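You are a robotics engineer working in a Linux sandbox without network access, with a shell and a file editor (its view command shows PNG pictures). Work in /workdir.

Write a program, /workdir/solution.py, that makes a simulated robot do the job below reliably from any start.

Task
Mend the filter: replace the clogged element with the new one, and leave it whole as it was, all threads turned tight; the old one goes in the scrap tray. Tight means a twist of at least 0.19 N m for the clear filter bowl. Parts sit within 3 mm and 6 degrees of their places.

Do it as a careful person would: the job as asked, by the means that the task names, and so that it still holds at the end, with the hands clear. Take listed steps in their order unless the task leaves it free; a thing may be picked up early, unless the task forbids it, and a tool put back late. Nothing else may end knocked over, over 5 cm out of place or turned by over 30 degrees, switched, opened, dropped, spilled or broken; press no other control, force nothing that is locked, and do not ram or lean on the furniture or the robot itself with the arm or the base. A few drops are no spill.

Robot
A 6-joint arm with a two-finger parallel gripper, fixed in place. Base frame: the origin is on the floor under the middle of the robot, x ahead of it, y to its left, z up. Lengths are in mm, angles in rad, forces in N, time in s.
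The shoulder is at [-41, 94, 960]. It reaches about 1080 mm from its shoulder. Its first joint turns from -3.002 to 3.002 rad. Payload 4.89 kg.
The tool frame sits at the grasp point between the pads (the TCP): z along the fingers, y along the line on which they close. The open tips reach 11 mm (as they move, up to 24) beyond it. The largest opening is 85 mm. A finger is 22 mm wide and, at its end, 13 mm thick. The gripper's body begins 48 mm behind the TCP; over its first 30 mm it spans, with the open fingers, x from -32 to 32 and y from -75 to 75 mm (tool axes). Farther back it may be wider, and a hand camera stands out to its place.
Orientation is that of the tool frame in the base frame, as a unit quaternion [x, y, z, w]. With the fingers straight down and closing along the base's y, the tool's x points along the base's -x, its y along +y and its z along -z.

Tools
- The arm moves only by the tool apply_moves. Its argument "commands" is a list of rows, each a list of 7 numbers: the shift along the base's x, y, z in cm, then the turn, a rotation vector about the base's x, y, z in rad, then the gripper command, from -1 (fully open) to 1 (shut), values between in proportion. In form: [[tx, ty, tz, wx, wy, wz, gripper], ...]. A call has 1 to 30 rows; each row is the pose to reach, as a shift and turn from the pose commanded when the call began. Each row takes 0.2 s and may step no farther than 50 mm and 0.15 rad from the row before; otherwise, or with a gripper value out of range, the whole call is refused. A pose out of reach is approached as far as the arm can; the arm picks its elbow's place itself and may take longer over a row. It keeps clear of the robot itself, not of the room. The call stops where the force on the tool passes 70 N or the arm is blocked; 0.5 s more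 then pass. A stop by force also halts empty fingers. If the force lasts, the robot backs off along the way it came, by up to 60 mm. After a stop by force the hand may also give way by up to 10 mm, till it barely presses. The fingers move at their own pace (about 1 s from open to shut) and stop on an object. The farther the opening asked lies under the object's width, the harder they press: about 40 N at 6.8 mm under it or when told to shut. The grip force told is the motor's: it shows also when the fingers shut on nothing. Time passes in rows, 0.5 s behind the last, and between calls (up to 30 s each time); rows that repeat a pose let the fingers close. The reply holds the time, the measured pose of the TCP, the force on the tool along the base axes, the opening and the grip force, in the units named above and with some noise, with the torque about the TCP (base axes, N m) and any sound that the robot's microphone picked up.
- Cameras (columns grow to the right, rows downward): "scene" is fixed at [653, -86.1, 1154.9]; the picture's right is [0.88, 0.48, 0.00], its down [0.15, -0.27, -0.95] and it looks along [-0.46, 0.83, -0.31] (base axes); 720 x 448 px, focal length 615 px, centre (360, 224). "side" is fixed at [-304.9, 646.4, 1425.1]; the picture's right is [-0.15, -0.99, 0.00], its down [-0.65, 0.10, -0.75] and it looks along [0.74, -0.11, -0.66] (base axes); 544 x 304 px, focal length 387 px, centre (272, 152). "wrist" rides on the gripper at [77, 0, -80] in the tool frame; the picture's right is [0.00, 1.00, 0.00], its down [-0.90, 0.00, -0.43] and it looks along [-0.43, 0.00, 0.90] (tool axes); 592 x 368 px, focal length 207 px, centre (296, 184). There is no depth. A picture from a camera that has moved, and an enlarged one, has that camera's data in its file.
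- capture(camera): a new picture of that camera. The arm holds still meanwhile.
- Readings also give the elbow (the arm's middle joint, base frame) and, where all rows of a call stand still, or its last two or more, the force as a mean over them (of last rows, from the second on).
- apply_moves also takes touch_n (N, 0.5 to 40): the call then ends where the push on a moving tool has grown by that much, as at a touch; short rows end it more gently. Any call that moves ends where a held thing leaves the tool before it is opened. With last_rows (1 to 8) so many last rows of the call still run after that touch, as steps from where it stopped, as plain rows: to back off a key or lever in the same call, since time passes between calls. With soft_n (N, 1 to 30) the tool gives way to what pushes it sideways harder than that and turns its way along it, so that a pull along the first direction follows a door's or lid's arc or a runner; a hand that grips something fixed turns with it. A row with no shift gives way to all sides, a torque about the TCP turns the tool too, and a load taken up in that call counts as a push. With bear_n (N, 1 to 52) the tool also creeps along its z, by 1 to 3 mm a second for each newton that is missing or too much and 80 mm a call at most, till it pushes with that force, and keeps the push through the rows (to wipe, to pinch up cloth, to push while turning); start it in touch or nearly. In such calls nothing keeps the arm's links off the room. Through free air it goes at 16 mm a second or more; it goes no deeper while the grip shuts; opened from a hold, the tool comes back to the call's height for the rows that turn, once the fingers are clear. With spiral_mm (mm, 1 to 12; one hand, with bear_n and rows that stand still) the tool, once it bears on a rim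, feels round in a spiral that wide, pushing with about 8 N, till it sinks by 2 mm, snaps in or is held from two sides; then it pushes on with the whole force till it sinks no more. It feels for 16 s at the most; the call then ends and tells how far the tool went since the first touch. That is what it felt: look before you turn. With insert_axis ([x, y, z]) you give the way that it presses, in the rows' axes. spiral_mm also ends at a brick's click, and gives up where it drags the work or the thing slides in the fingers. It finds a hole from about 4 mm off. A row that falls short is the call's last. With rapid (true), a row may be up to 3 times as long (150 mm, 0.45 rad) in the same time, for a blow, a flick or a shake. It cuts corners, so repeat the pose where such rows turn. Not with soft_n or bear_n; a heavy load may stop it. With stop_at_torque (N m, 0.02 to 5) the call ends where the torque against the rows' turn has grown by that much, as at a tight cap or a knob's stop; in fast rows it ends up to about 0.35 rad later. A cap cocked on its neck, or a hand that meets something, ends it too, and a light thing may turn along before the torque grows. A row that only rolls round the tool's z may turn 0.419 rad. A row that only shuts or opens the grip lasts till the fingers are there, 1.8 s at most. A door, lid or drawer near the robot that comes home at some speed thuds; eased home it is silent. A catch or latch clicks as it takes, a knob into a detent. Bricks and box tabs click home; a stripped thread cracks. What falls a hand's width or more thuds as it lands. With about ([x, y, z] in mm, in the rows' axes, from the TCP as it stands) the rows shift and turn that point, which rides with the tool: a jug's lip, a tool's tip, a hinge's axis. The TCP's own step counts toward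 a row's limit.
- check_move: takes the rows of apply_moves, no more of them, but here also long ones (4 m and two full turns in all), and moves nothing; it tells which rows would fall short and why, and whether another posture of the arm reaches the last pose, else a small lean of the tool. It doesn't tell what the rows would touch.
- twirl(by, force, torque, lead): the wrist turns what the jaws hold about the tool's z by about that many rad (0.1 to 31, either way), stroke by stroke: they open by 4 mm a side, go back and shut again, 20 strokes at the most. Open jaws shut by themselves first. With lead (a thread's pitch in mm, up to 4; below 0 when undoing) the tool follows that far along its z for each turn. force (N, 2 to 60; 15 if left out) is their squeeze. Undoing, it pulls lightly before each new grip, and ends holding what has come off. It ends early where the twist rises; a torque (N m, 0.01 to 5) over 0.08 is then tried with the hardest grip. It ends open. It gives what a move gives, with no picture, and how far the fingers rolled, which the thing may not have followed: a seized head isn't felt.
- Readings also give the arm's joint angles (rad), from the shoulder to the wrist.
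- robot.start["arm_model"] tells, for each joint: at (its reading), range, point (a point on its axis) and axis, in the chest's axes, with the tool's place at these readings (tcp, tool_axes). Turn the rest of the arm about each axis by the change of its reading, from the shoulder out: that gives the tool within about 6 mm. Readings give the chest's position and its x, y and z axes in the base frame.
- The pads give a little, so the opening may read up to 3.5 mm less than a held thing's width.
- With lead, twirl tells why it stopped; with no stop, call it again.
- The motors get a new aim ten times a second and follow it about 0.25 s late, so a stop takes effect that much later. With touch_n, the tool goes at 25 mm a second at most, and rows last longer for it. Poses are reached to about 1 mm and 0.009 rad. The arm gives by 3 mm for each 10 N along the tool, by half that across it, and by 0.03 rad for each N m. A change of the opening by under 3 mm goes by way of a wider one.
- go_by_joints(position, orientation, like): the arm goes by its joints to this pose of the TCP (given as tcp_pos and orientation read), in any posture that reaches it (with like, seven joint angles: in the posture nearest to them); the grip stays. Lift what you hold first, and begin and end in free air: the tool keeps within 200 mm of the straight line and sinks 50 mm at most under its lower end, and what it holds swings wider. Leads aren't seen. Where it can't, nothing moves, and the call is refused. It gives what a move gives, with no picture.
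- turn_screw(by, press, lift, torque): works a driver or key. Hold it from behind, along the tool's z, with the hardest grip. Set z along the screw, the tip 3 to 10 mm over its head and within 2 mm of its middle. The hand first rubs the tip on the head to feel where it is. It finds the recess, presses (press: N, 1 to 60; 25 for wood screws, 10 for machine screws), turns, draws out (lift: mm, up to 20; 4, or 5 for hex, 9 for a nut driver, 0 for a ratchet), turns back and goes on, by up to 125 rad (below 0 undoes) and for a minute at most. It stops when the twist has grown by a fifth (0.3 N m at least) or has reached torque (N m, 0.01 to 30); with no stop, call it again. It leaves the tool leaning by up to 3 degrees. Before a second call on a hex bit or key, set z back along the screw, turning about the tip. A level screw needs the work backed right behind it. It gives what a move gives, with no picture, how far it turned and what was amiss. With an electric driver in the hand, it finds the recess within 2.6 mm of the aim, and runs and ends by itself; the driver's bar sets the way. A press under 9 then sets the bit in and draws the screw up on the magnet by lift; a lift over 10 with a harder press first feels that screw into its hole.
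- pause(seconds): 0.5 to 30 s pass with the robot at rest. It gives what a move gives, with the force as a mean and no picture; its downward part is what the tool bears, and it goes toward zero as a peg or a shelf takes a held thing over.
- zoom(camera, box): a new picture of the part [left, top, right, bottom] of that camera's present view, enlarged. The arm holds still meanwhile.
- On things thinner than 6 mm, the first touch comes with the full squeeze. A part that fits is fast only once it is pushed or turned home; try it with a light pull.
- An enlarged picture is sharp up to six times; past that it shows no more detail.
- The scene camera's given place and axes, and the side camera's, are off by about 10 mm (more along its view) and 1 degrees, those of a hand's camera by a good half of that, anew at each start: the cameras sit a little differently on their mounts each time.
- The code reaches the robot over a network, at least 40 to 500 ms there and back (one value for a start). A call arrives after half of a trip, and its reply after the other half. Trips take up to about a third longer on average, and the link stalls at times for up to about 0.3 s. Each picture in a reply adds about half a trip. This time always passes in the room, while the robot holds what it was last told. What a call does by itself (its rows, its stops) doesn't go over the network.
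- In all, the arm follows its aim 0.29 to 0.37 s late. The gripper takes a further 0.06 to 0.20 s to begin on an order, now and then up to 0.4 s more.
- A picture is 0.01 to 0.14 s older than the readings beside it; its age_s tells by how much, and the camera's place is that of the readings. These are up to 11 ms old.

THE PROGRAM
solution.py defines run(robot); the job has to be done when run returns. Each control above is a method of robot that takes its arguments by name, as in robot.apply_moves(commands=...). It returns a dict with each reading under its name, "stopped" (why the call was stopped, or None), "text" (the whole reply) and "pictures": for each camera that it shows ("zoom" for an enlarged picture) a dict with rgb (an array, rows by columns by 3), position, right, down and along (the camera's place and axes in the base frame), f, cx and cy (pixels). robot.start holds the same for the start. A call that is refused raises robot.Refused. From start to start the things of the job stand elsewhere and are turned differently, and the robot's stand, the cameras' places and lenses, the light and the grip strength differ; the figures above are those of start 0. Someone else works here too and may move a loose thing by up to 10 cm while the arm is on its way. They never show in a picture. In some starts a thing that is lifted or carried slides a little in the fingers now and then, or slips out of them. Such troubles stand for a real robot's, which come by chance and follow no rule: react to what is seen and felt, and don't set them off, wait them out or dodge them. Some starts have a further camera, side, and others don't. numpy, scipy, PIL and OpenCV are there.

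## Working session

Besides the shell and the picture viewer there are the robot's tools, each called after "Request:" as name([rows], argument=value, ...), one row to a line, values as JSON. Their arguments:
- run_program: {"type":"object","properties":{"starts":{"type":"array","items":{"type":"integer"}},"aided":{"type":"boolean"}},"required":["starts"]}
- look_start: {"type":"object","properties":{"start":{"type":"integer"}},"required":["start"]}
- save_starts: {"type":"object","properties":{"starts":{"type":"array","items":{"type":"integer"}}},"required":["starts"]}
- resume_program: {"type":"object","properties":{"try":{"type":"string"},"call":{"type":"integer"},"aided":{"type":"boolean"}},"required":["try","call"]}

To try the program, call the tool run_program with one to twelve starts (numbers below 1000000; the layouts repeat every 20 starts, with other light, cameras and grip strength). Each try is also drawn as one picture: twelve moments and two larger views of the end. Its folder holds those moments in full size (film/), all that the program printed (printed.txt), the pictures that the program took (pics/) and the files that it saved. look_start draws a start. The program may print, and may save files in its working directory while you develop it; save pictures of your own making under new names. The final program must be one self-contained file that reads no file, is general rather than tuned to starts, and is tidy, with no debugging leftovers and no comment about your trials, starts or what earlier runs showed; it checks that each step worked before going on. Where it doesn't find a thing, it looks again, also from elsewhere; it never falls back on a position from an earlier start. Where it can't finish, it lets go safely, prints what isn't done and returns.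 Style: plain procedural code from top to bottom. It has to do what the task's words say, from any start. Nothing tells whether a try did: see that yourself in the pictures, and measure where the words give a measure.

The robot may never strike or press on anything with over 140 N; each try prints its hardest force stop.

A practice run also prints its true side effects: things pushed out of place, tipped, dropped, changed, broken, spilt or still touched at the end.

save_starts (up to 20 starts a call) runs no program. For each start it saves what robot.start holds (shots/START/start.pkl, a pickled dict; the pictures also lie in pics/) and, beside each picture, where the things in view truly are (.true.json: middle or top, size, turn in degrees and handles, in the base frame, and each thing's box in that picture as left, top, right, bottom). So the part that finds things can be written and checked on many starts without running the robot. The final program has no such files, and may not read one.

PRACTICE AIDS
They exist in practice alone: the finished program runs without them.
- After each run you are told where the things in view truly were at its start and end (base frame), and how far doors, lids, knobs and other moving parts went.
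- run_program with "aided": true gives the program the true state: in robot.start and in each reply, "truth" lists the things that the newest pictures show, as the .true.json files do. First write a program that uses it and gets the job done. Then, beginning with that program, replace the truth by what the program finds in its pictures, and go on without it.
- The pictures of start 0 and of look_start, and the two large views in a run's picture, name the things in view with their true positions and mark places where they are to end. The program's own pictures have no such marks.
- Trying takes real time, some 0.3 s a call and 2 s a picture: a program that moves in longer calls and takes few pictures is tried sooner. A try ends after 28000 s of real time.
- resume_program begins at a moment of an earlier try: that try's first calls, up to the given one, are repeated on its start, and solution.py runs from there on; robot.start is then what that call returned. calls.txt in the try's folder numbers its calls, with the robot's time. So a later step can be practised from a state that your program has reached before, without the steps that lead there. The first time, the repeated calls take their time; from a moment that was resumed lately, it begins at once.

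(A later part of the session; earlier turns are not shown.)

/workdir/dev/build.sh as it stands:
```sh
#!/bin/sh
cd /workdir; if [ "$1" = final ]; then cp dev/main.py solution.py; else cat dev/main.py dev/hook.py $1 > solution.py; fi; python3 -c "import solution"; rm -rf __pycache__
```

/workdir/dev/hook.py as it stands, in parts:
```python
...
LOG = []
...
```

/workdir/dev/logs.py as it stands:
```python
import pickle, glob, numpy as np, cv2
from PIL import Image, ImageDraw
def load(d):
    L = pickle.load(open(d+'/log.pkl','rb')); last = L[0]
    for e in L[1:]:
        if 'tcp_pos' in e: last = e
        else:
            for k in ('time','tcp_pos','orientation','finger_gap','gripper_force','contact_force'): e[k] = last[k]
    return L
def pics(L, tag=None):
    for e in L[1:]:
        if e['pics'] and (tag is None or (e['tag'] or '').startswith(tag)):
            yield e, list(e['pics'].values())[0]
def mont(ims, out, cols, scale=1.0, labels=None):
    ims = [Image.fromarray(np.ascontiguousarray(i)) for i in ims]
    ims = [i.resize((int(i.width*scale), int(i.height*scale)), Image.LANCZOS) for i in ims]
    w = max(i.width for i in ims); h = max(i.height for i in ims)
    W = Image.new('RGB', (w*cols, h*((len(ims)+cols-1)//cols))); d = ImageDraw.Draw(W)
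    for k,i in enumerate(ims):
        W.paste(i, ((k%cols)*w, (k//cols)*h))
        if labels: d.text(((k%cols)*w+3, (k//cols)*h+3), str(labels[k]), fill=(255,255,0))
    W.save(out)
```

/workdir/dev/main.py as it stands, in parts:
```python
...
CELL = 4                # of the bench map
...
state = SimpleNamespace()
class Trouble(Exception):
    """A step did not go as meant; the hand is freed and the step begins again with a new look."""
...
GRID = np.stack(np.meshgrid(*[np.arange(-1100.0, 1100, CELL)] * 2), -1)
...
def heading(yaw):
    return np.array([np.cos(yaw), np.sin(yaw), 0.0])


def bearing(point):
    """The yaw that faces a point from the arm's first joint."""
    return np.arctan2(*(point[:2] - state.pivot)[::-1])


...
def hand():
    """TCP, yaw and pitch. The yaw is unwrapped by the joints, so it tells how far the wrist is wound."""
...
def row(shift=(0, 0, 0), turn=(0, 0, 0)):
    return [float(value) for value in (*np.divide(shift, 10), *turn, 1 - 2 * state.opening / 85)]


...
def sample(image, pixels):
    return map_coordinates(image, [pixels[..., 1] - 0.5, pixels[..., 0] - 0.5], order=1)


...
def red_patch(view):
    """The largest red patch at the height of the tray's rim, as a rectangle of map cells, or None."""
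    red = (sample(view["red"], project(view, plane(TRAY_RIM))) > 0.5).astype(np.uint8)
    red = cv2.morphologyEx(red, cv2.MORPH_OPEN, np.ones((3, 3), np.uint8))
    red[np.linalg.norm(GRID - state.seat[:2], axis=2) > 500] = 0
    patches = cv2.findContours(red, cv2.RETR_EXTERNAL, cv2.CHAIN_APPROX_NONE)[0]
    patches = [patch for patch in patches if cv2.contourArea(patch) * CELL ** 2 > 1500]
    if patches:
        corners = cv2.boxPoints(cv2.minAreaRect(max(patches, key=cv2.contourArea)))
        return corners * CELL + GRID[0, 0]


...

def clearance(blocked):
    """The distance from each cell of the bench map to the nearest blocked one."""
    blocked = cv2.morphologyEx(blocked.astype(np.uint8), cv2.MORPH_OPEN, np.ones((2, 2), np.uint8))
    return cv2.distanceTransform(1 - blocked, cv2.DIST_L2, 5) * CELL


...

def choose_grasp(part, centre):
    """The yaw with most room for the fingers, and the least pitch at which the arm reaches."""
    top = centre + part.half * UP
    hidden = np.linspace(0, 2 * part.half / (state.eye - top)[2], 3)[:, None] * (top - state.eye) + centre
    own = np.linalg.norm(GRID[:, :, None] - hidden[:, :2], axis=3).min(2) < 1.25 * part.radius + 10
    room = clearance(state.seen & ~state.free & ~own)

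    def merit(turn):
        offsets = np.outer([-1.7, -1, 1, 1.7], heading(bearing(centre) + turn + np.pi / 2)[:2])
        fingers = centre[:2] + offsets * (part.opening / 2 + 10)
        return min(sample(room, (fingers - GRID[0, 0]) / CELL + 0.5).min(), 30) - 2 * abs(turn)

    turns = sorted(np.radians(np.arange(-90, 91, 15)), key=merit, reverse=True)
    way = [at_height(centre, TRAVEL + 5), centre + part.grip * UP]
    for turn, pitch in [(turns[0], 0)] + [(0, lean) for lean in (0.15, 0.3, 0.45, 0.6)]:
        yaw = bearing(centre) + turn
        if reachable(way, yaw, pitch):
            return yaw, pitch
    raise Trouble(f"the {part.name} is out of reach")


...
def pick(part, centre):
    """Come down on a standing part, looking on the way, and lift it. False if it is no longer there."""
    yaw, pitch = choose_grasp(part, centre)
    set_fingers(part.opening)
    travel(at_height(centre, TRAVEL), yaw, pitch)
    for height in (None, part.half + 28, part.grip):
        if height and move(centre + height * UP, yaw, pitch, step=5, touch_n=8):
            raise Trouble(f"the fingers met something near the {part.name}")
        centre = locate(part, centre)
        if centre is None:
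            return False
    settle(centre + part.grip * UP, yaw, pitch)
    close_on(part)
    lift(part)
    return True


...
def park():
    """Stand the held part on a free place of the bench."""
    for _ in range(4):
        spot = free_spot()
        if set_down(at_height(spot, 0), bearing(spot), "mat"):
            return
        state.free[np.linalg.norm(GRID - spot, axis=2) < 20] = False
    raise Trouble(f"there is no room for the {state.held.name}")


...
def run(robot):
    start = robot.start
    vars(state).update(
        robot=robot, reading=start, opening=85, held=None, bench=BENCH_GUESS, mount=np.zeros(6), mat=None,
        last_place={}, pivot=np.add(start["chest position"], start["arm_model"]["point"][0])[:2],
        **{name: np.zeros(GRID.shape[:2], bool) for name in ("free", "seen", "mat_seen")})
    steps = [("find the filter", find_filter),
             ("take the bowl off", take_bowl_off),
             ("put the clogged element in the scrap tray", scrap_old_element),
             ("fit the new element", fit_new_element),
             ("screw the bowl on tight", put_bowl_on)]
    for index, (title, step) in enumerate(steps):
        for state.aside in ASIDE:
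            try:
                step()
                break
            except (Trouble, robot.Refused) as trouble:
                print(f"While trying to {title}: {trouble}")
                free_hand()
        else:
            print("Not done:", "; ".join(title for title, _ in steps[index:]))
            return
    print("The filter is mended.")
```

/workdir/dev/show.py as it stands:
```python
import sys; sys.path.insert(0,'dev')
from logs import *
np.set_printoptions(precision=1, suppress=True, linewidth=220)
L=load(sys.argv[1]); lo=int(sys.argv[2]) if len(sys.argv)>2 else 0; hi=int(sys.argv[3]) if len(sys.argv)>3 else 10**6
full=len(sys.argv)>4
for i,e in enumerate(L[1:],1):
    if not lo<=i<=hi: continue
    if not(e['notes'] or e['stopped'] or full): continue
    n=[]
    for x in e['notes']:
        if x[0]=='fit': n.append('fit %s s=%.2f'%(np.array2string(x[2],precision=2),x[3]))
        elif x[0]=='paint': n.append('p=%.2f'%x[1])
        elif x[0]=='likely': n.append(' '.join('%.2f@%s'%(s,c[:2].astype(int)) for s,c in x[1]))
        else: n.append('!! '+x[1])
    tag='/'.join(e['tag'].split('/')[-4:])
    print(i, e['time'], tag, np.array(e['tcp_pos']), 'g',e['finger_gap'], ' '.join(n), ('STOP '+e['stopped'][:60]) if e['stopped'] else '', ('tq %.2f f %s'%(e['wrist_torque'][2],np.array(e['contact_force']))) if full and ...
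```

View /tmp/a.png

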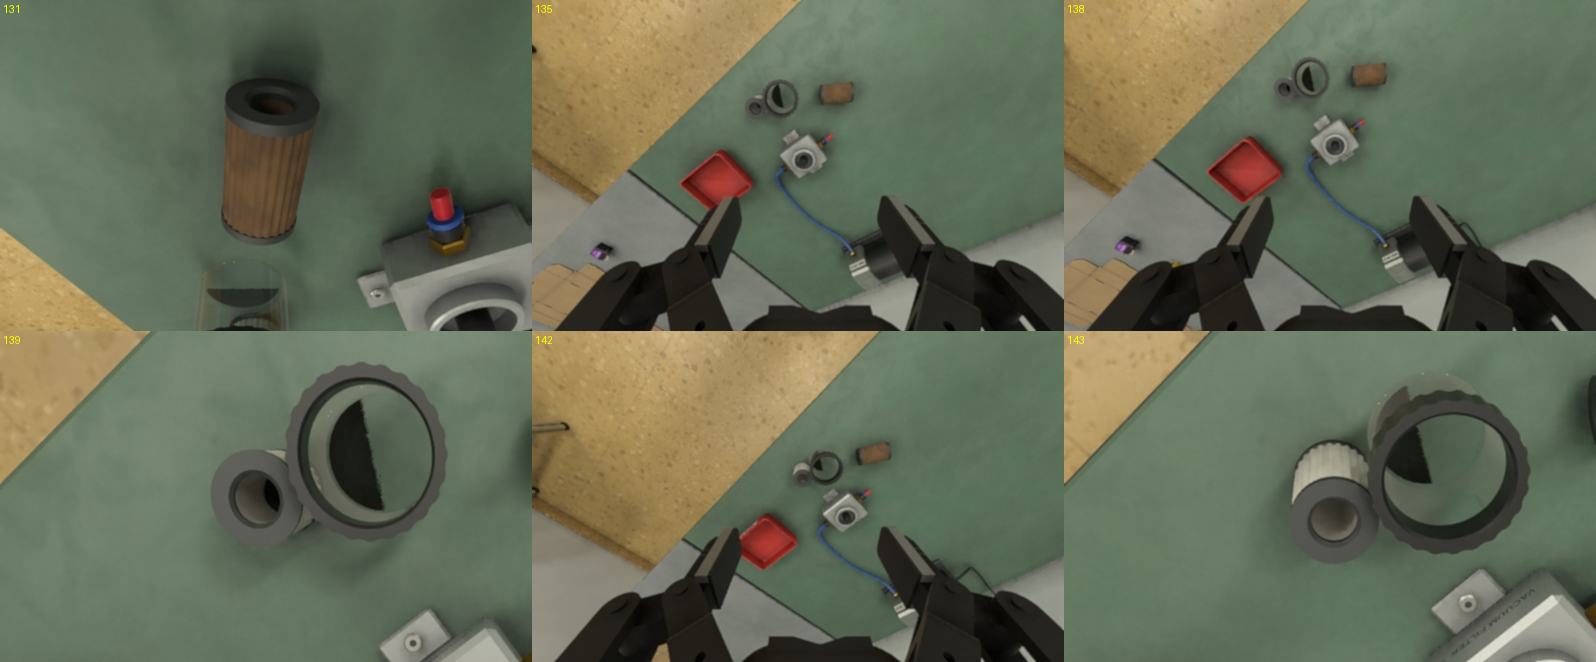

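```bash
cd /workdir && python3 - <<'E'
s=open('dev/main.py').read()
def rep(a,b,n=1):
    global s
    assert s.count(a)==n,(s.count(a),a)
    s=s.replace(a,b)
rep('''    own = np.linalg.norm(GRID[:, :, None] - hidden[:, :2], axis=3).min(2) < 1.25 * part.radius + 10
    room = clearance(state.seen & ~state.free & ~own)
''','''    room = clearance(state.bumped | state.seen & ~state.free & ~cells_near(hidden, 1.25 * part.radius + 10))
''')
rep('''        offsets = np.outer([-1.7, -1, 1, 1.7], heading(bearing(centre) + turn + np.pi / 2)[:2])
        fingers = centre[:2] + offsets * (part.opening / 2 + 10)
        return min(sample(room, (fingers - GRID[0, 0]) / CELL + 0.5).min(), 30) - 2 * abs(turn)
''','''        fingers = finger_places(part, centre, bearing(centre) + turn)
        return min(sample(room, (fingers - GRID[0, 0]) / CELL + 0.5).min(), 30) - 2 * abs(turn)
''')
rep('''def choose_grasp(part, centre):''','''def finger_places(part, centre, yaw):
    """Where the open fingers and their knuckles come down beside a part."""
    return centre[:2] + np.outer([-1.7, -1, 1, 1.7], heading(yaw + np.pi / 2)[:2]) * (part.opening / 2 + 10)


def choose_grasp(part, centre):''')
rep('''            raise Trouble(f"the fingers met something near the {part.name}")''','''            state.bumped |= cells_near(finger_places(part, centre, yaw), 10)
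            raise Trouble(f"the fingers met something near the {part.name}")''')
rep('''def clearance(blocked):''','''def cells_near(points, distance):
    """The cells of the bench map that lie within a distance of any of the points."""
    return np.linalg.norm(GRID[:, :, None] - np.atleast_2d(points)[:, :2], axis=3).min(2) < distance


def clearance(blocked):''')
rep("        state.free[np.linalg.norm(GRID - spot, axis=2) < 20] = False","        state.free[cells_near(spot, 20)] = False")
rep("    red[np.linalg.norm(GRID - state.seat[:2], axis=2) > 500] = 0","    red[~cells_near(state.seat, 500)] = 0")
rep('''("free", "seen", "mat_seen")''','''("free", "seen", "mat_seen", "bumped")''')
open('dev/main.py','w').write(s)
E
cat > dev/drop.py <<'E'

# ---- experiment: let the held part slip out at random moments
_rng = np.random.default_rng(); _call2 = call; _drops = []
def _call3(control, **kw):
    dropped = False
    if control == 'apply_moves' and state.held and len(_drops) < 3 and 'bear_n' not in kw:
        rows = np.array(kw['commands']); n = len(rows)
        if np.abs(rows[:, :3]).max() > 1.5 and 'touch_n' not in kw and _rng.random() < 0.22:
            k = _rng.integers(0, max(1, n - 1)); rows = np.r_[rows, [rows[-1]] * min(30 - n, max(0, k + 8 - n))]
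            rows[k:k + 3, 6] = 1 - 2 * (state.held.width + 7) / 85
            kw['commands'] = rows.tolist(); dropped = state.held.name; p0 = hand()[0]
    r = _call2(control, **kw)
    if dropped:
        _drops.append(1); tag = LOG[-1]['tag']
        _call2('apply_moves', commands=[row(), row()]); t = _call2('capture', camera='scene').get('truth', []) + _call2('capture', camera='wrist').get('truth', [])
        t = [(x['centre'], x['tilt']) for x in t if dropped in x['name']][:1]
        print('DROP', dropped, tag.split('/')[-4:-2], k, n, np.round(p0 + rows[k, :3] * 10 - state.seat), '->', [(np.round(c - state.seat), a) for c, a in t])
        r = dict(r, finger_gap=state.reading['finger_gap'])
    return r
call = _call3
E
dev/build.sh dev/drop.py
```

```text
(no output)
```

Request:
run_program(starts=[0,1,2,3,4,5,6,7,8,9,10,11], aided=true)

```text
start 0: the program ran to its end; ended at 274 s after 230 calls; force stops 0; side effects: none; picture: runs/017_start0/film.png
truly, at the start (base frame, mm): new element middle [112.0, 707.0, 767.0], turned 103.0 degrees; clear filter bowl middle [340.0, 685.0, 804.0], turned 0.0 degrees; clogged element middle [340.0, 685.0, 799.0], turned 0.0 degrees; scrap tray top [525.0, 625.0, 744.0], turned 0.0 degrees
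truly, at the end (base frame, mm): new element middle [112.0, 707.0, 767.0], turned 103.0 degrees; clear filter bowl middle [273.0, 582.0, 772.0], turned 96.0 degrees; clogged element middle [434.0, 684.0, 756.0], turned 135.0 degrees; scrap tray top [525.0, 625.0, 744.0], turned 0.0 degrees; thick washer middle [-173.0, 652.0, 759.0], turned 0.0 degrees; orange suction cup middle [-150.0, 715.0, 762.0], turned -90.0 degrees; wooden parts board middle [-225.0, 685.0, 749.0], turned 0.0 degrees
DROP clogged element ['set_down', 'carry_to'] 0 5 [ 37. -12. 107.] -> [(array([ 94.,  -1., -16.]), 90)]
While trying to put the clogged element in the scrap tray: the clogged element left the fingers
While trying to put the clogged element in the scrap tray: the clogged element is not to be found
While trying to put the clogged element in the scrap tray: the clogged element is not to be found
While trying to put the clogged element in the scrap tray: the clogged element is not to be found
While trying to put the clogged element in the scrap tray: the clogged element is not to be found
Not done: put the clogged element in the scrap tray; fit the new element; screw the bowl on tight

start 1: the program ran to its end; ended at 338 s after 284 calls; force stops 0; side effects: vf old was dropped, not set down; picture: runs/017_start1/film.png
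truly, at the start (base frame, mm): new element middle [312.0, 749.0, 767.0], turned -28.0 degrees; clear filter bowl middle [440.0, 735.0, 804.0], turned 0.0 degrees; clogged element middle [440.0, 735.0, 799.0], turned 0.0 degrees; scrap tray top [625.0, 675.0, 744.0], turned 0.0 degrees
truly, at the end (base frame, mm): new element middle [312.0, 749.0, 767.0], turned -28.0 degrees; clear filter bowl middle [493.0, 620.0, 772.0], turned 105.0 degrees; clogged element middle [613.0, 678.0, 761.0], turned 90.0 degrees; scrap tray top [625.0, 675.0, 744.0], turned 0.0 degrees; thick washer middle [-73.0, 702.0, 759.0], turned 0.0 degrees; orange suction cup middle [-50.0, 765.0, 762.0], turned -90.0 degrees; wooden parts board middle [-125.0, 735.0, 749.0], turned 0.0 degrees
DROP bowl ['lift', 'rise'] 0 4 [-0.  0. 74.] -> [(array([ 0., -0., 37.]), 0)]
While trying to take the bowl off: the bowl left the fingers
DROP bowl ['set_down', 'carry_to'] 17 19 [-75. -94. 130.] -> [(array([-73., -91.,  -0.]), 0)]
While trying to take the bowl off: the bowl left the fingers
DROP clogged element ['set_down', 'carry_to'] 5 8 [137. -44. 107.] -> [(array([173., -57., -11.]), 90)]
While trying to put the clogged element in the scrap tray: the clogged element left the fingers
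While trying to put the clogged element in the scrap tray: the clogged element is not to be found
While trying to put the clogged element in the scrap tray: the clogged element is not to be found
While trying to put the clogged element in the scrap tray: the clogged element is not to be found
While trying to put the clogged element in the scrap tray: the clogged element is not to be found
Not done: put the clogged element in the scrap tray; fit the new element; screw the bowl on tight

start 2: the program ran to its end; ended at 481 s after 288 calls; force stops 1, the hardest at 70 N; side effects: none; picture: runs/017_start2/film.png
truly, at the start (base frame, mm): new element middle [497.0, 410.0, 767.0], turned -103.0 degrees; clear filter bowl middle [440.0, 535.0, 804.0], turned 0.0 degrees; clogged element middle [440.0, 535.0, 799.0], turned 0.0 degrees; scrap tray top [625.0, 475.0, 744.0], turned 0.0 degrees; scrap tray middle [625.0, 475.0, 755.0], turned 0.0 degrees
truly, at the end (base frame, mm): new element middle [440.0, 535.0, 799.0], turned -110.0 degrees; clear filter bowl middle [440.0, 535.0, 804.0], turned -92.0 degrees; clogged element middle [626.0, 473.0, 771.0], turned 20.0 degrees; scrap tray top [625.0, 475.0, 744.0], turned 0.0 degrees; scrap tray middle [625.0, 475.0, 755.0], turned 0.0 degrees
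DROP bowl ['lower_to', 'settle'] 0 2 [ -0.  -1. 119.] -> [(array([-0.,  1., 37.]), 0)]
While trying to screw the bowl on tight: the bowl left the fingers
DROP bowl ['lift', 'rise'] 1 4 [-0. -0. 94.] -> [(array([-0.,  1., 37.]), 0)]
While trying to screw the bowl on tight: the bowl left the fingers
DROP bowl ['lower_to', 'settle'] 2 7 [-92. -83.  94.] -> [(array([-91., -80.,   0.]), 0)]
While trying to screw the bowl on tight: the bowl left the fingers
The filter is mended.

start 3: the program ran to its end; ended at 646 s after 359 calls; force stops 0; side effects: none; picture: runs/017_start3/film.png
truly, at the start (base frame, mm): new element middle [388.0, 620.0, 767.0], turned 97.0 degrees; clear filter bowl middle [540.0, 535.0, 804.0], turned 0.0 degrees; clogged element middle [540.0, 535.0, 799.0], turned 0.0 degrees; scrap tray top [725.0, 475.0, 744.0], turned 0.0 degrees; orange suction cup middle [50.0, 565.0, 762.0], turned -90.0 degrees
truly, at the end (base frame, mm): new element middle [540.0, 534.0, 799.0], turned 94.0 degrees; clear filter bowl middle [540.0, 535.0, 804.0], turned 42.0 degrees; clogged element middle [723.0, 477.0, 771.0], turned 57.0 degrees; scrap tray top [725.0, 475.0, 744.0], turned 0.0 degrees; scrap tray middle [725.0, 475.0, 755.0], turned 0.0 degrees
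DROP new element ['lower_to', 'settle'] 0 2 [-0. -0. 93.] -> [(array([ 0.,  1., 27.]), 0)]
While trying to fit the new element: the new element left the fingers
DROP bowl ['lower_to', 'settle'] 0 2 [ -0.  -0. 118.] -> [(array([ 0.,  1., 37.]), 0)]
While trying to screw the bowl on tight: the bowl left the fingers
DROP bowl ['lift', 'rise'] 2 4 [ -1.  -2. 112.] -> [(array([ 0.,  1., 37.]), 0)]
While trying to screw the bowl on tight: the bowl left the fingers
While trying to screw the bowl on tight: the arm was stopped: stopped in row 6: the held thing left the tool; the commanded pose is now the measured one
While trying to screw the bowl on tight: the bowl does not go down over the element
The filter is mended.

start 4: the program ran to its end; ended at 389 s after 242 calls; force stops 0; side effects: vf old was dropped, not set down; picture: runs/017_start4/film.png
truly, at the start (base frame, mm): new element middle [214.0, 594.0, 767.0], turned 174.0 degrees; clear filter bowl middle [390.0, 735.0, 804.0], turned 0.0 degrees; clogged element middle [390.0, 735.0, 799.0], turned 0.0 degrees; scrap tray top [575.0, 675.0, 744.0], turned 0.0 degrees
truly, at the end (base frame, mm): new element middle [214.0, 594.0, 767.0], turned 174.0 degrees; clear filter bowl middle [316.0, 632.0, 772.0], turned 99.0 degrees; clogged element middle [568.0, 688.0, 761.0], turned 90.0 degrees; scrap tray top [575.0, 675.0, 744.0], turned 0.0 degrees; thick washer middle [-123.0, 702.0, 759.0], turned 0.0 degrees; orange suction cup middle [-100.0, 765.0, 762.0], turned -90.0 degrees
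DROP bowl ['lift', 'rise'] 2 4 [  0.   1. 112.] -> [(array([-0., -0., 37.]), 0)]
While trying to take the bowl off: the bowl left the fingers
DROP clogged element ['lift', 'rise'] 1 4 [-0. -0. 73.] -> [(array([-0., -0., 27.]), 0)]
While trying to put the clogged element in the scrap tray: the clogged element left the fingers
DROP clogged element ['set_down', 'carry_to'] 1 5 [ 73. -25. 107.] -> [(array([178., -47., -11.]), 90)]
While trying to put the clogged element in the scrap tray: the clogged element left the fingers
While trying to put the clogged element in the scrap tray: the clogged element is not to be found
While trying to put the clogged element in the scrap tray: the clogged element is not to be found
While trying to put the clogged element in the scrap tray: the clogged element is not to be found
Not done: put the clogged element in the scrap tray; fit the new element; screw the bowl on tight

start 5: the program crashed; ended at 182 s after 112 calls; force stops 0; side effects: vf bowl is still touched; picture: runs/017_start5/film.png
truly, at the start (base frame, mm): new element middle [430.0, 602.0, 767.0], turned 115.0 degrees; clear filter bowl middle [540.0, 585.0, 804.0], turned 0.0 degrees; clogged element middle [540.0, 585.0, 799.0], turned 0.0 degrees; scrap tray top [454.0, 459.0, 744.0], turned -3.0 degrees; scrap tray middle [454.0, 459.0, 755.0], turned -3.0 degrees
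truly, at the end (base frame, mm): new element middle [430.0, 602.0, 767.0], turned 115.0 degrees; clear filter bowl middle [612.0, 492.0, 894.0], turned 75.0 degrees; clogged element middle [540.0, 585.0, 799.0], turned 0.0 degrees; scrap tray top [454.0, 459.0, 744.0], turned -3.0 degrees; scrap tray middle [454.0, 459.0, 755.0], turned -3.0 degrees
DROP bowl ['lift', 'rise'] 2 4 [ -0.  -0. 112.] -> [(array([ 1., -0., 39.]), 0)]
While trying to take the bowl off: the bowl left the fingers
DROP bowl ['lower_to', 'settle'] 5 7 [  85. -105.   69.] -> [(array([ 74., -94.,   2.]), 0)]
While trying to take the bowl off: the bowl left the fingers
Traceback (most recent call last):
  File "solution.py", line 877, in run
    try: _run0(robot)
         ~~~~~^^^^^^^
  File "solution.py", line 839, in run
    step()
    ~~~~^^
  File "solution.py", line 769, in take_bowl_off
    park()
    ~~~~^^
  File "solution.py", line 630, in park
    if set_down(at_height(spot, 0), bearing(spot), "mat"):
       ~~~~~~~~^^^^^^^^^^^^^^^^^^^^^^^^^^^^^^^^^^^^^^^^^^
  File "solution.py", line 613, in set_down
    carry_to(place, yaw)
    ~~~~~~~~^^^^^^^^^^^^
  File "solution.py", line 587, in carry_to
    move(np.r_[place[:2], hand()[0][2]], yaw, state.lean)
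    ~~~~^^^^^^^^^^^^^^^^^^^^^^^^^^^^^^^^^^^^^^^^^^^^^^^^^
  File "solution.py", line 157, in move
    stopped = send([row_to(pose[:3], *pose[3:]) for pose in poses], **stops)
  File "solution.py", line 137, in send
    reply = call("apply_moves", commands=rows, **stops)
  File "solution.py", line 889, in _call3
    k = _rng.integers(0, max(1, n - 1)); rows = np.r_[rows, [rows[-1]] * min(30 - n, max(0, k + 8 - n))]
                                                ~~~~~^^^^^^^^^^^^^^^^^^^^^^^^^^^^^^^^^^^^^^^^^^^^^^^^^^^
ValueError: all the input arrays must have same number of dimensions, but the array at index 0 has 2 dimension(s) and the array at index 1 has 1 dimension(s)

start 6: the program crashed; ended at 233 s after 121 calls; force stops 0; side effects: vf bowl is still touched; picture: runs/017_start6/film.png
truly, at the start (base frame, mm): new element middle [488.0, 463.0, 767.0], turned 5.0 degrees; clear filter bowl middle [490.0, 585.0, 804.0], turned 0.0 degrees; clogged element middle [490.0, 585.0, 799.0], turned 0.0 degrees; scrap tray top [675.0, 525.0, 744.0], turned 0.0 degrees; orange suction cup middle [0.0, 615.0, 762.0], turned -90.0 degrees; thick washer middle [-23.0, 552.0, 759.0], turned 0.0 degrees; wooden parts board middle [-75.0, 585.0, 749.0], turned 0.0 degrees
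truly, at the end (base frame, mm): new element middle [488.0, 463.0, 767.0], turned 5.0 degrees; clear filter bowl middle [492.0, 586.0, 897.0], turned 168.0 degrees; clogged element middle [490.0, 585.0, 799.0], turned 0.0 degrees; scrap tray top [675.0, 525.0, 744.0], turned 0.0 degrees; scrap tray middle [675.0, 525.0, 755.0], turned 0.0 degrees
DROP bowl ['lift', 'rise'] 1 4 [-0. -1. 93.] -> [(array([-0.,  0., 37.]), 0)]
While trying to take the bowl off: the bowl left the fingers
DROP bowl ['lift', 'rise'] 0 4 [-0. -0. 74.] -> [(array([-0.,  0., 37.]), 0)]
While trying to take the bowl off: the bowl left the fingers
Traceback (most recent call last):
  File "solution.py", line 877, in run
    try: _run0(robot)
         ~~~~~^^^^^^^
  File "solution.py", line 839, in run
    step()
    ~~~~^^
  File "solution.py", line 769, in take_bowl_off
    park()
    ~~~~^^
  File "solution.py", line 630, in park
    if set_down(at_height(spot, 0), bearing(spot), "mat"):
       ~~~~~~~~^^^^^^^^^^^^^^^^^^^^^^^^^^^^^^^^^^^^^^^^^^
  File "solution.py", line 613, in set_down
    carry_to(place, yaw)
    ~~~~~~~~^^^^^^^^^^^^
  File "solution.py", line 587, in carry_to
    move(np.r_[place[:2], hand()[0][2]], yaw, state.lean)
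    ~~~~^^^^^^^^^^^^^^^^^^^^^^^^^^^^^^^^^^^^^^^^^^^^^^^^^
  File "solution.py", line 157, in move
    stopped = send([row_to(pose[:3], *pose[3:]) for pose in poses], **stops)
  File "solution.py", line 137, in send
    reply = call("apply_moves", commands=rows, **stops)
  File "solution.py", line 889, in _call3
    k = _rng.integers(0, max(1, n - 1)); rows = np.r_[rows, [rows[-1]] * min(30 - n, max(0, k + 8 - n))]
                                                ~~~~~^^^^^^^^^^^^^^^^^^^^^^^^^^^^^^^^^^^^^^^^^^^^^^^^^^^
ValueError: all the input arrays must have same number of dimensions, but the array at index 0 has 2 dimension(s) and the array at index 1 has 1 dimension(s)

start 7: the program ran to its end; ended at 458 s after 314 calls; force stops 0; side effects: none; picture: runs/017_start7/film.png
truly, at the start (base frame, mm): new element middle [364.0, 657.0, 767.0], turned 163.0 degrees; clear filter bowl middle [340.0, 535.0, 804.0], turned 0.0 degrees; clogged element middle [340.0, 535.0, 799.0], turned 0.0 degrees; scrap tray top [525.0, 475.0, 744.0], turned 0.0 degrees; scrap tray middle [525.0, 475.0, 755.0], turned 0.0 degrees
truly, at the end (base frame, mm): new element middle [340.0, 535.0, 799.0], turned 167.0 degrees; clear filter bowl middle [340.0, 535.0, 804.0], turned -15.0 degrees; clogged element middle [527.0, 475.0, 771.0], turned 27.0 degrees; scrap tray top [525.0, 475.0, 744.0], turned 0.0 degrees; scrap tray middle [525.0, 475.0, 755.0], turned 0.0 degrees
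DROP bowl ['lift', 'rise'] 1 4 [ 1. -0. 93.] -> [(array([-0., -0., 36.]), 0)]
While trying to take the bowl off: the bowl left the fingers
DROP clogged element ['lift', 'rise'] 0 4 [ 0. -0. 56.] -> [(array([-0., -0., 26.]), 0)]
While trying to put the clogged element in the scrap tray: the clogged element left the fingers
DROP new element ['fit_new_element', 'carry_to'] 0 4 [ 18.  91. 108.] -> [(array([ 23., 109.,  -6.]), 0)]
While trying to fit the new element: the new element left the fingers
While trying to screw the bowl on tight: the bowl does not sit properly in the fingers
The filter is mended.

start 8: the program ran to its end; ended at 529 s after 390 calls; force stops 0; side effects: none; picture: runs/017_start8/film.png
truly, at the start (base frame, mm): new element middle [353.0, 556.0, 767.0], turned 158.0 degrees; clear filter bowl middle [540.0, 585.0, 804.0], turned 0.0 degrees; clogged element middle [540.0, 585.0, 799.0], turned 0.0 degrees; scrap tray top [725.0, 525.0, 744.0], turned 0.0 degrees
truly, at the end (base frame, mm): new element middle [540.0, 585.0, 799.0], turned 147.0 degrees; clear filter bowl middle [192.0, 535.0, 767.0], turned 62.0 degrees; clogged element middle [724.0, 525.0, 771.0], turned 55.0 degrees; scrap tray top [725.0, 525.0, 744.0], turned 0.0 degrees; orange suction cup middle [50.0, 615.0, 762.0], turned -90.0 degrees; wooden parts board middle [-25.0, 585.0, 749.0], turned 0.0 degrees
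While trying to screw the bowl on tight: the bowl does not sit properly in the fingers
DROP bowl ['set_down', 'carry_to'] 1 8 [-38.   3. 130.] -> [(array([-348.,  -50.,   -4.]), 93)]
While trying to screw the bowl on tight: the bowl is not to be found
While trying to screw the bowl on tight: the bowl is not to be found
While trying to screw the bowl on tight: the bowl is not to be found
While trying to screw the bowl on tight: the bowl is not to be found
Not done: screw the bowl on tight

start 9: the program ran to its end; ended at 299 s after 212 calls; force stops 0; side effects: none; picture: runs/017_start9/film.png
truly, at the start (base frame, mm): new element middle [436.0, 496.0, 767.0], turned 137.0 degrees; clear filter bowl middle [390.0, 635.0, 804.0], turned 0.0 degrees; clogged element middle [390.0, 635.0, 799.0], turned 0.0 degrees; scrap tray top [575.0, 575.0, 744.0], turned 0.0 degrees; scrap tray middle [575.0, 575.0, 755.0], turned 0.0 degrees
truly, at the end (base frame, mm): new element middle [390.0, 635.0, 799.0], turned 136.0 degrees; clear filter bowl middle [390.0, 635.0, 804.0], turned -17.0 degrees; clogged element middle [574.0, 577.0, 771.0], turned 27.0 degrees; scrap tray top [575.0, 575.0, 744.0], turned 0.0 degrees; scrap tray middle [575.0, 575.0, 755.0], turned 0.0 degrees
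DROP new element ['fit_new_element', 'carry_to'] 1 4 [ 23. -70. 107.] -> [(array([ 30., -96.,  -5.]), 0)]
While trying to fit the new element: the new element left the fingers
The filter is mended.

start 10: the program ran to its end; ended at 586 s after 403 calls; force stops 0; side effects: none; picture: runs/017_start10/film.png
truly, at the start (base frame, mm): new element middle [459.0, 451.0, 767.0], turned 123.0 degrees; clear filter bowl middle [490.0, 535.0, 804.0], turned 0.0 degrees; clogged element middle [490.0, 535.0, 799.0], turned 0.0 degrees; scrap tray top [675.0, 475.0, 744.0], turned 0.0 degrees; orange suction cup middle [0.0, 565.0, 762.0], turned -90.0 degrees; thick washer middle [-23.0, 502.0, 759.0], turned 0.0 degrees; wooden parts board middle [-75.0, 535.0, 749.0], turned 0.0 degrees; gripper flange middle [-290.0, 505.0, 777.0], turned 0.0 degrees
truly, at the end (base frame, mm): new element middle [490.0, 535.0, 799.0], turned 126.0 degrees; clear filter bowl middle [415.0, 427.0, 772.0], turned 84.0 degrees; clogged element middle [673.0, 476.0, 771.0], turned 24.0 degrees; scrap tray top [675.0, 475.0, 744.0], turned 0.0 degrees; scrap tray middle [675.0, 475.0, 755.0], turned 0.0 degrees
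DROP bowl ['lift', 'rise'] 1 4 [ 0.  0. 92.] -> [(array([ 0., -1., 36.]), 0)]
While trying to take the bowl off: the bowl left the fingers
DROP new element ['lift', 'rise'] 1 5 [-31. -85.  47.] -> [(array([-29., -86.,  -6.]), 0)]
While trying to fit the new element: the new element left the fingers
DROP new element ['lift', 'rise'] 2 5 [-29. -85.  67.] -> [(array([-31., -85.,  -6.]), 0)]
While trying to fit the new element: the new element left the fingers
While trying to screw the bowl on tight: the bowl does not sit properly in the fingers
While trying to screw the bowl on tight: the bowl does not sit properly in the fingers
While trying to screw the bowl on tight: the bowl does not sit properly in the fingers
While trying to screw the bowl on tight: the bowl does not sit properly in the fingers
While trying to screw the bowl on tight: the bowl does not sit properly in the fingers
Not done: screw the bowl on tight

start 11: the program ran to its end; ended at 341 s after 321 calls; force stops 0; side effects: none; picture: runs/017_start11/film.png
truly, at the start (base frame, mm): new element middle [372.0, 715.0, 767.0], turned -43.0 degrees; clear filter bowl middle [490.0, 635.0, 804.0], turned 0.0 degrees; clogged element middle [490.0, 635.0, 799.0], turned 0.0 degrees; scrap tray top [675.0, 575.0, 744.0], turned 0.0 degrees; thick washer middle [-23.0, 602.0, 759.0], turned 0.0 degrees; orange suction cup middle [0.0, 665.0, 762.0], turned -90.0 degrees; wooden parts board middle [-75.0, 635.0, 749.0], turned 0.0 degrees
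truly, at the end (base frame, mm): new element middle [490.0, 635.0, 799.0], turned -52.0 degrees; clear filter bowl middle [497.0, 489.0, 772.0], turned -40.0 degrees; clogged element middle [675.0, 575.0, 771.0], turned 48.0 degrees; scrap tray top [675.0, 575.0, 744.0], turned 0.0 degrees; scrap tray middle [675.0, 575.0, 755.0], turned 0.0 degrees
DROP bowl ['put_bowl_on', 'carry_to'] 2 9 [-64. -56. 146.] -> [(array([   7., -146.,   -0.]), 180)]
While trying to screw the bowl on tight: the bowl left the fingers
While trying to screw the bowl on tight: the bowl was not where it had been seen
While trying to screw the bowl on tight: the bowl was not where it had been seen
While trying to screw the bowl on tight: the bowl was not where it had been seen
While trying to screw the bowl on tight: the bowl was not where it had been seen
Not done: screw the bowl on tight
```

```bash
cd /workdir && for s in 2 3 7 8 10; do echo == $s; python3 dev/show.py runs/017_start$s | grep -E 'put_bowl_on/check_hold|put_bowl_on/carry_to/check|!!|70 N|force on the tool (passed|reached|exceed)' | cut -c1-230; done; python3 dev/show.py runs/017_start2 | grep STOP | cut -c1-250
```

```text
== 2
147 221.2 put_bowl_on/carry_to/check_hold/close_view [439.8 533.1 903. ] g 50.3 fit [8.25 0.  ] s=2.92  
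151 226.3 lower_to/settle/move/send [440.3 535.2 878.7] g 0.0 !! the bowl left the fingers  
186 293.9 lift/rise/move/send [439.5 532.9 901.8] g 0.2 !! the bowl left the fingers  
226 373.5 lower_to/settle/move/send [348.  454.  827.8] g 0.0  STOP stopped in row 10: the force on the tool passed its limit at 
229 374.8 lower_to/settle/move/send [348.  454.  827.8] g 0.0 !! the bowl left the fingers  
257 412.4 put_bowl_on/carry_to/check_hold/close_view [440.5 533.7 902.8] g 49.9 fit [7.95 0.03] s=2.81  
261 420.3 put_bowl_on/check_hold/close_view [440.6 534.4 823. ] g 49.9 fit [7.15 0.06] s=1.53  
== 3
119 197.8 lower_to/settle/move/send [541.3 535.2 850.6] g 0.1 !! the new element left the fingers  
148 241.1 put_bowl_on/carry_to/check_hold/close_view [538.9 533.9 902.4] g 50.8 fit [ 7.4  -0.03] s=2.57  
152 247.0 lower_to/settle/move/send [539.8 535.5 878.4] g 0.0 !! the bowl left the fingers  
190 325.1 lift/rise/move/send [538.1 532.  902.1] g 0.2 !! the bowl left the fingers  
217 379.2 take_bowl_off/unscrew/twist/send [538.6 535.6 815. ] g 50.9 !! the arm was stopped: stopped in row 6: the held thing left the tool; the commanded pose is now the measured one STOP stopped in row 6: the held thing left th
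287 508.1 put_bowl_on/carry_to/check_hold/close_view [539.2 533.6 903.1] g 49.9 fit [ 8.1  -0.01] s=2.69  
291 516.7 put_bowl_on/check_hold/close_view [539.1 534.9 823.3] g 49.9 fit [-8.6  -0.18] s=1.78 !! the bowl does not go down over the element  
327 571.1 put_bowl_on/carry_to/check_hold/close_view [539.7 534.2 903.6] g 50.1 fit [12.4  -0.02] s=2.85  
332 581.2 put_bowl_on/check_hold/close_view [540.4 534.3 823.2] g 50.1 fit [11.85  0.01] s=1.46  
== 7
50 89.4 lift/rise/move/send [340.8 534.6 903.9] g 0.2 !! the bowl left the fingers  
112 187.6 lift/rise/move/send [340.1 535.6 880.3] g 0.0 !! the clogged element left the fingers  
169 252.6 fit_new_element/carry_to/move/send [341.  535.5 879.4] g 0.0 !! the new element left the fingers  
245 340.1 put_bowl_on/carry_to/check_hold/close_view [340.4 534.5 903. ] g 50.4 fit [10.15 -0.01] s=2.39  
250 348.7 put_bowl_on/check_hold/close_view [339.2 535.9 819.9] g 50.4 fit [9.9  0.04] s=1.29 !! the bowl does not sit properly in the fingers  
284 391.0 put_bowl_on/carry_to/check_hold/close_view [340.5 535.3 904.1] g 50.3 fit [8.8  0.01] s=2.49  
287 397.4 put_bowl_on/check_hold/close_view [340.1 536.3 823.8] g 50.3 fit [7.1  0.09] s=1.41  
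== 8
163 265.9 put_bowl_on/carry_to/check_hold/close_view [540.4 582.8 901. ] g 50.8 fit [8.7  0.02] s=2.91  
168 275.9 put_bowl_on/check_hold/close_view [539.9 585.3 817.9] g 50.8 fit [9.9  0.03] s=1.38 !! the bowl does not sit properly in the fingers  
173 284.9 set_down/carry_to/move/send [384.8 594.1 900.4] g 0.0 !! the bowl left the fingers  
228 343.7 fetch/search/locate/close_view [ 276.1  773.1 1017.3] g 71.8 fit [432.3  961.25 771.34] s=0.60 !! the bowl is not to be found  
282 404.6 fetch/search/locate/close_view [ 237.8  781.1 1016. ] g 71.8 fit [ -46.55 1029.9   771.34] s=0.27 !! the bowl is not to be found  
336 465.2 fetch/search/locate/close_view [ 264.4  768.6 1020.1] g 71.8 fit [ -74.1  1029.75  771.34] s=0.27 !! the bowl is not to be found  
390 525.4 fetch/search/locate/close_view [ 242.3  770.4 1013.2] g 71.8 fit [ -74.55 1029.8   771.34] s=0.30 !! the bowl is not to be found  
== 10
50 89.5 lift/rise/move/send [491.1 536.7 905.1] g 0.2 !! the bowl left the fingers  
145 232.0 lift/rise/move/send [458.5 450.6 878.8] g 0.0 !! the new element left the fingers  
168 262.4 lift/rise/move/send [460.1 450.4 880.5] g 0.1 !! the new element left the fingers  
229 341.0 put_bowl_on/carry_to/check_hold/close_view [489.2 533.8 902.1] g 50.6 fit [9.   0.01] s=2.71  
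234 350.0 put_bowl_on/check_hold/close_view [489.5 535.6 820. ] g 50.6 fit [ 9.6  -0.48] s=1.28 !! the bowl does not sit properly in the fingers  
270 397.8 put_bowl_on/carry_to/check_hold/close_view [490.2 534.8 903.9] g 50.3 fit [7.9  0.01] s=2.61  
273 404.6 put_bowl_on/check_hold/close_view [491.1 535.9 823.9] g 50.3 fit [18.7  -0.48] s=1.28 !! the bowl does not sit properly in the fingers  
308 451.2 put_bowl_on/carry_to/check_hold/close_view [487.7 535.1 904.1] g 49.9 fit [8.1  0.02] s=2.47  
312 458.8 put_bowl_on/check_hold/close_view [490.8 536.6 824.7] g 49.9 fit [21.75 -0.48] s=1.25 !! the bowl does not sit properly in the fingers  
347 505.9 put_bowl_on/carry_to/check_hold/close_view [489.  535.7 903.8] g 50.3 fit [ 7.95 -0.01] s=2.64  
352 514.7 put_bowl_on/check_hold/close_view [489.6 535.3 819. ] g 50.3 fit [ 6.15 -0.49] s=1.24 !! the bowl does not sit properly in the fingers  
389 562.3 put_bowl_on/carry_to/check_hold/close_view [488.7 535.8 910.9] g 49.7 fit [16.05  0.04] s=2.40  
392 568.9 put_bowl_on/check_hold/close_view [490.6 535.3 833.5] g 49.7 fit [40.   -0.46] s=1.19 !! the bowl does not sit properly in the fingers  
53 101.0 set_down/lower_to/move/send [347.7 452.5 779.8] g 50.8  STOP stopped in row 10: the force on the tool changed by as much  
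83 139.2 set_down/lower_to/move/send [626.1 472.6 783.4] g 31.5  STOP stopped in row 11: the force on the tool changed by as much  
117 184.7 fit_new_element/lower_to/move/send [440.5 534.7 807.9] g 31.3  STOP stopped in row 15: the force on the tool changed by as much  
226 373.5 lower_to/settle/move/send [348.  454.  827.8] g 0.0  STOP stopped in row 10: the force on the tool passed its limit at 
260 420.3 put_bowl_on/lower_to/move/send [440.6 534.4 823. ] g 49.9  STOP stopped in row 20: the force on the tool changed by as much  
278 466.8 put_bowl_on/screw_on/twist/send [439.8 535.1 814.6] g 50.0  STOP stopped in row 24: the torque grew by the amount asked; the  
```

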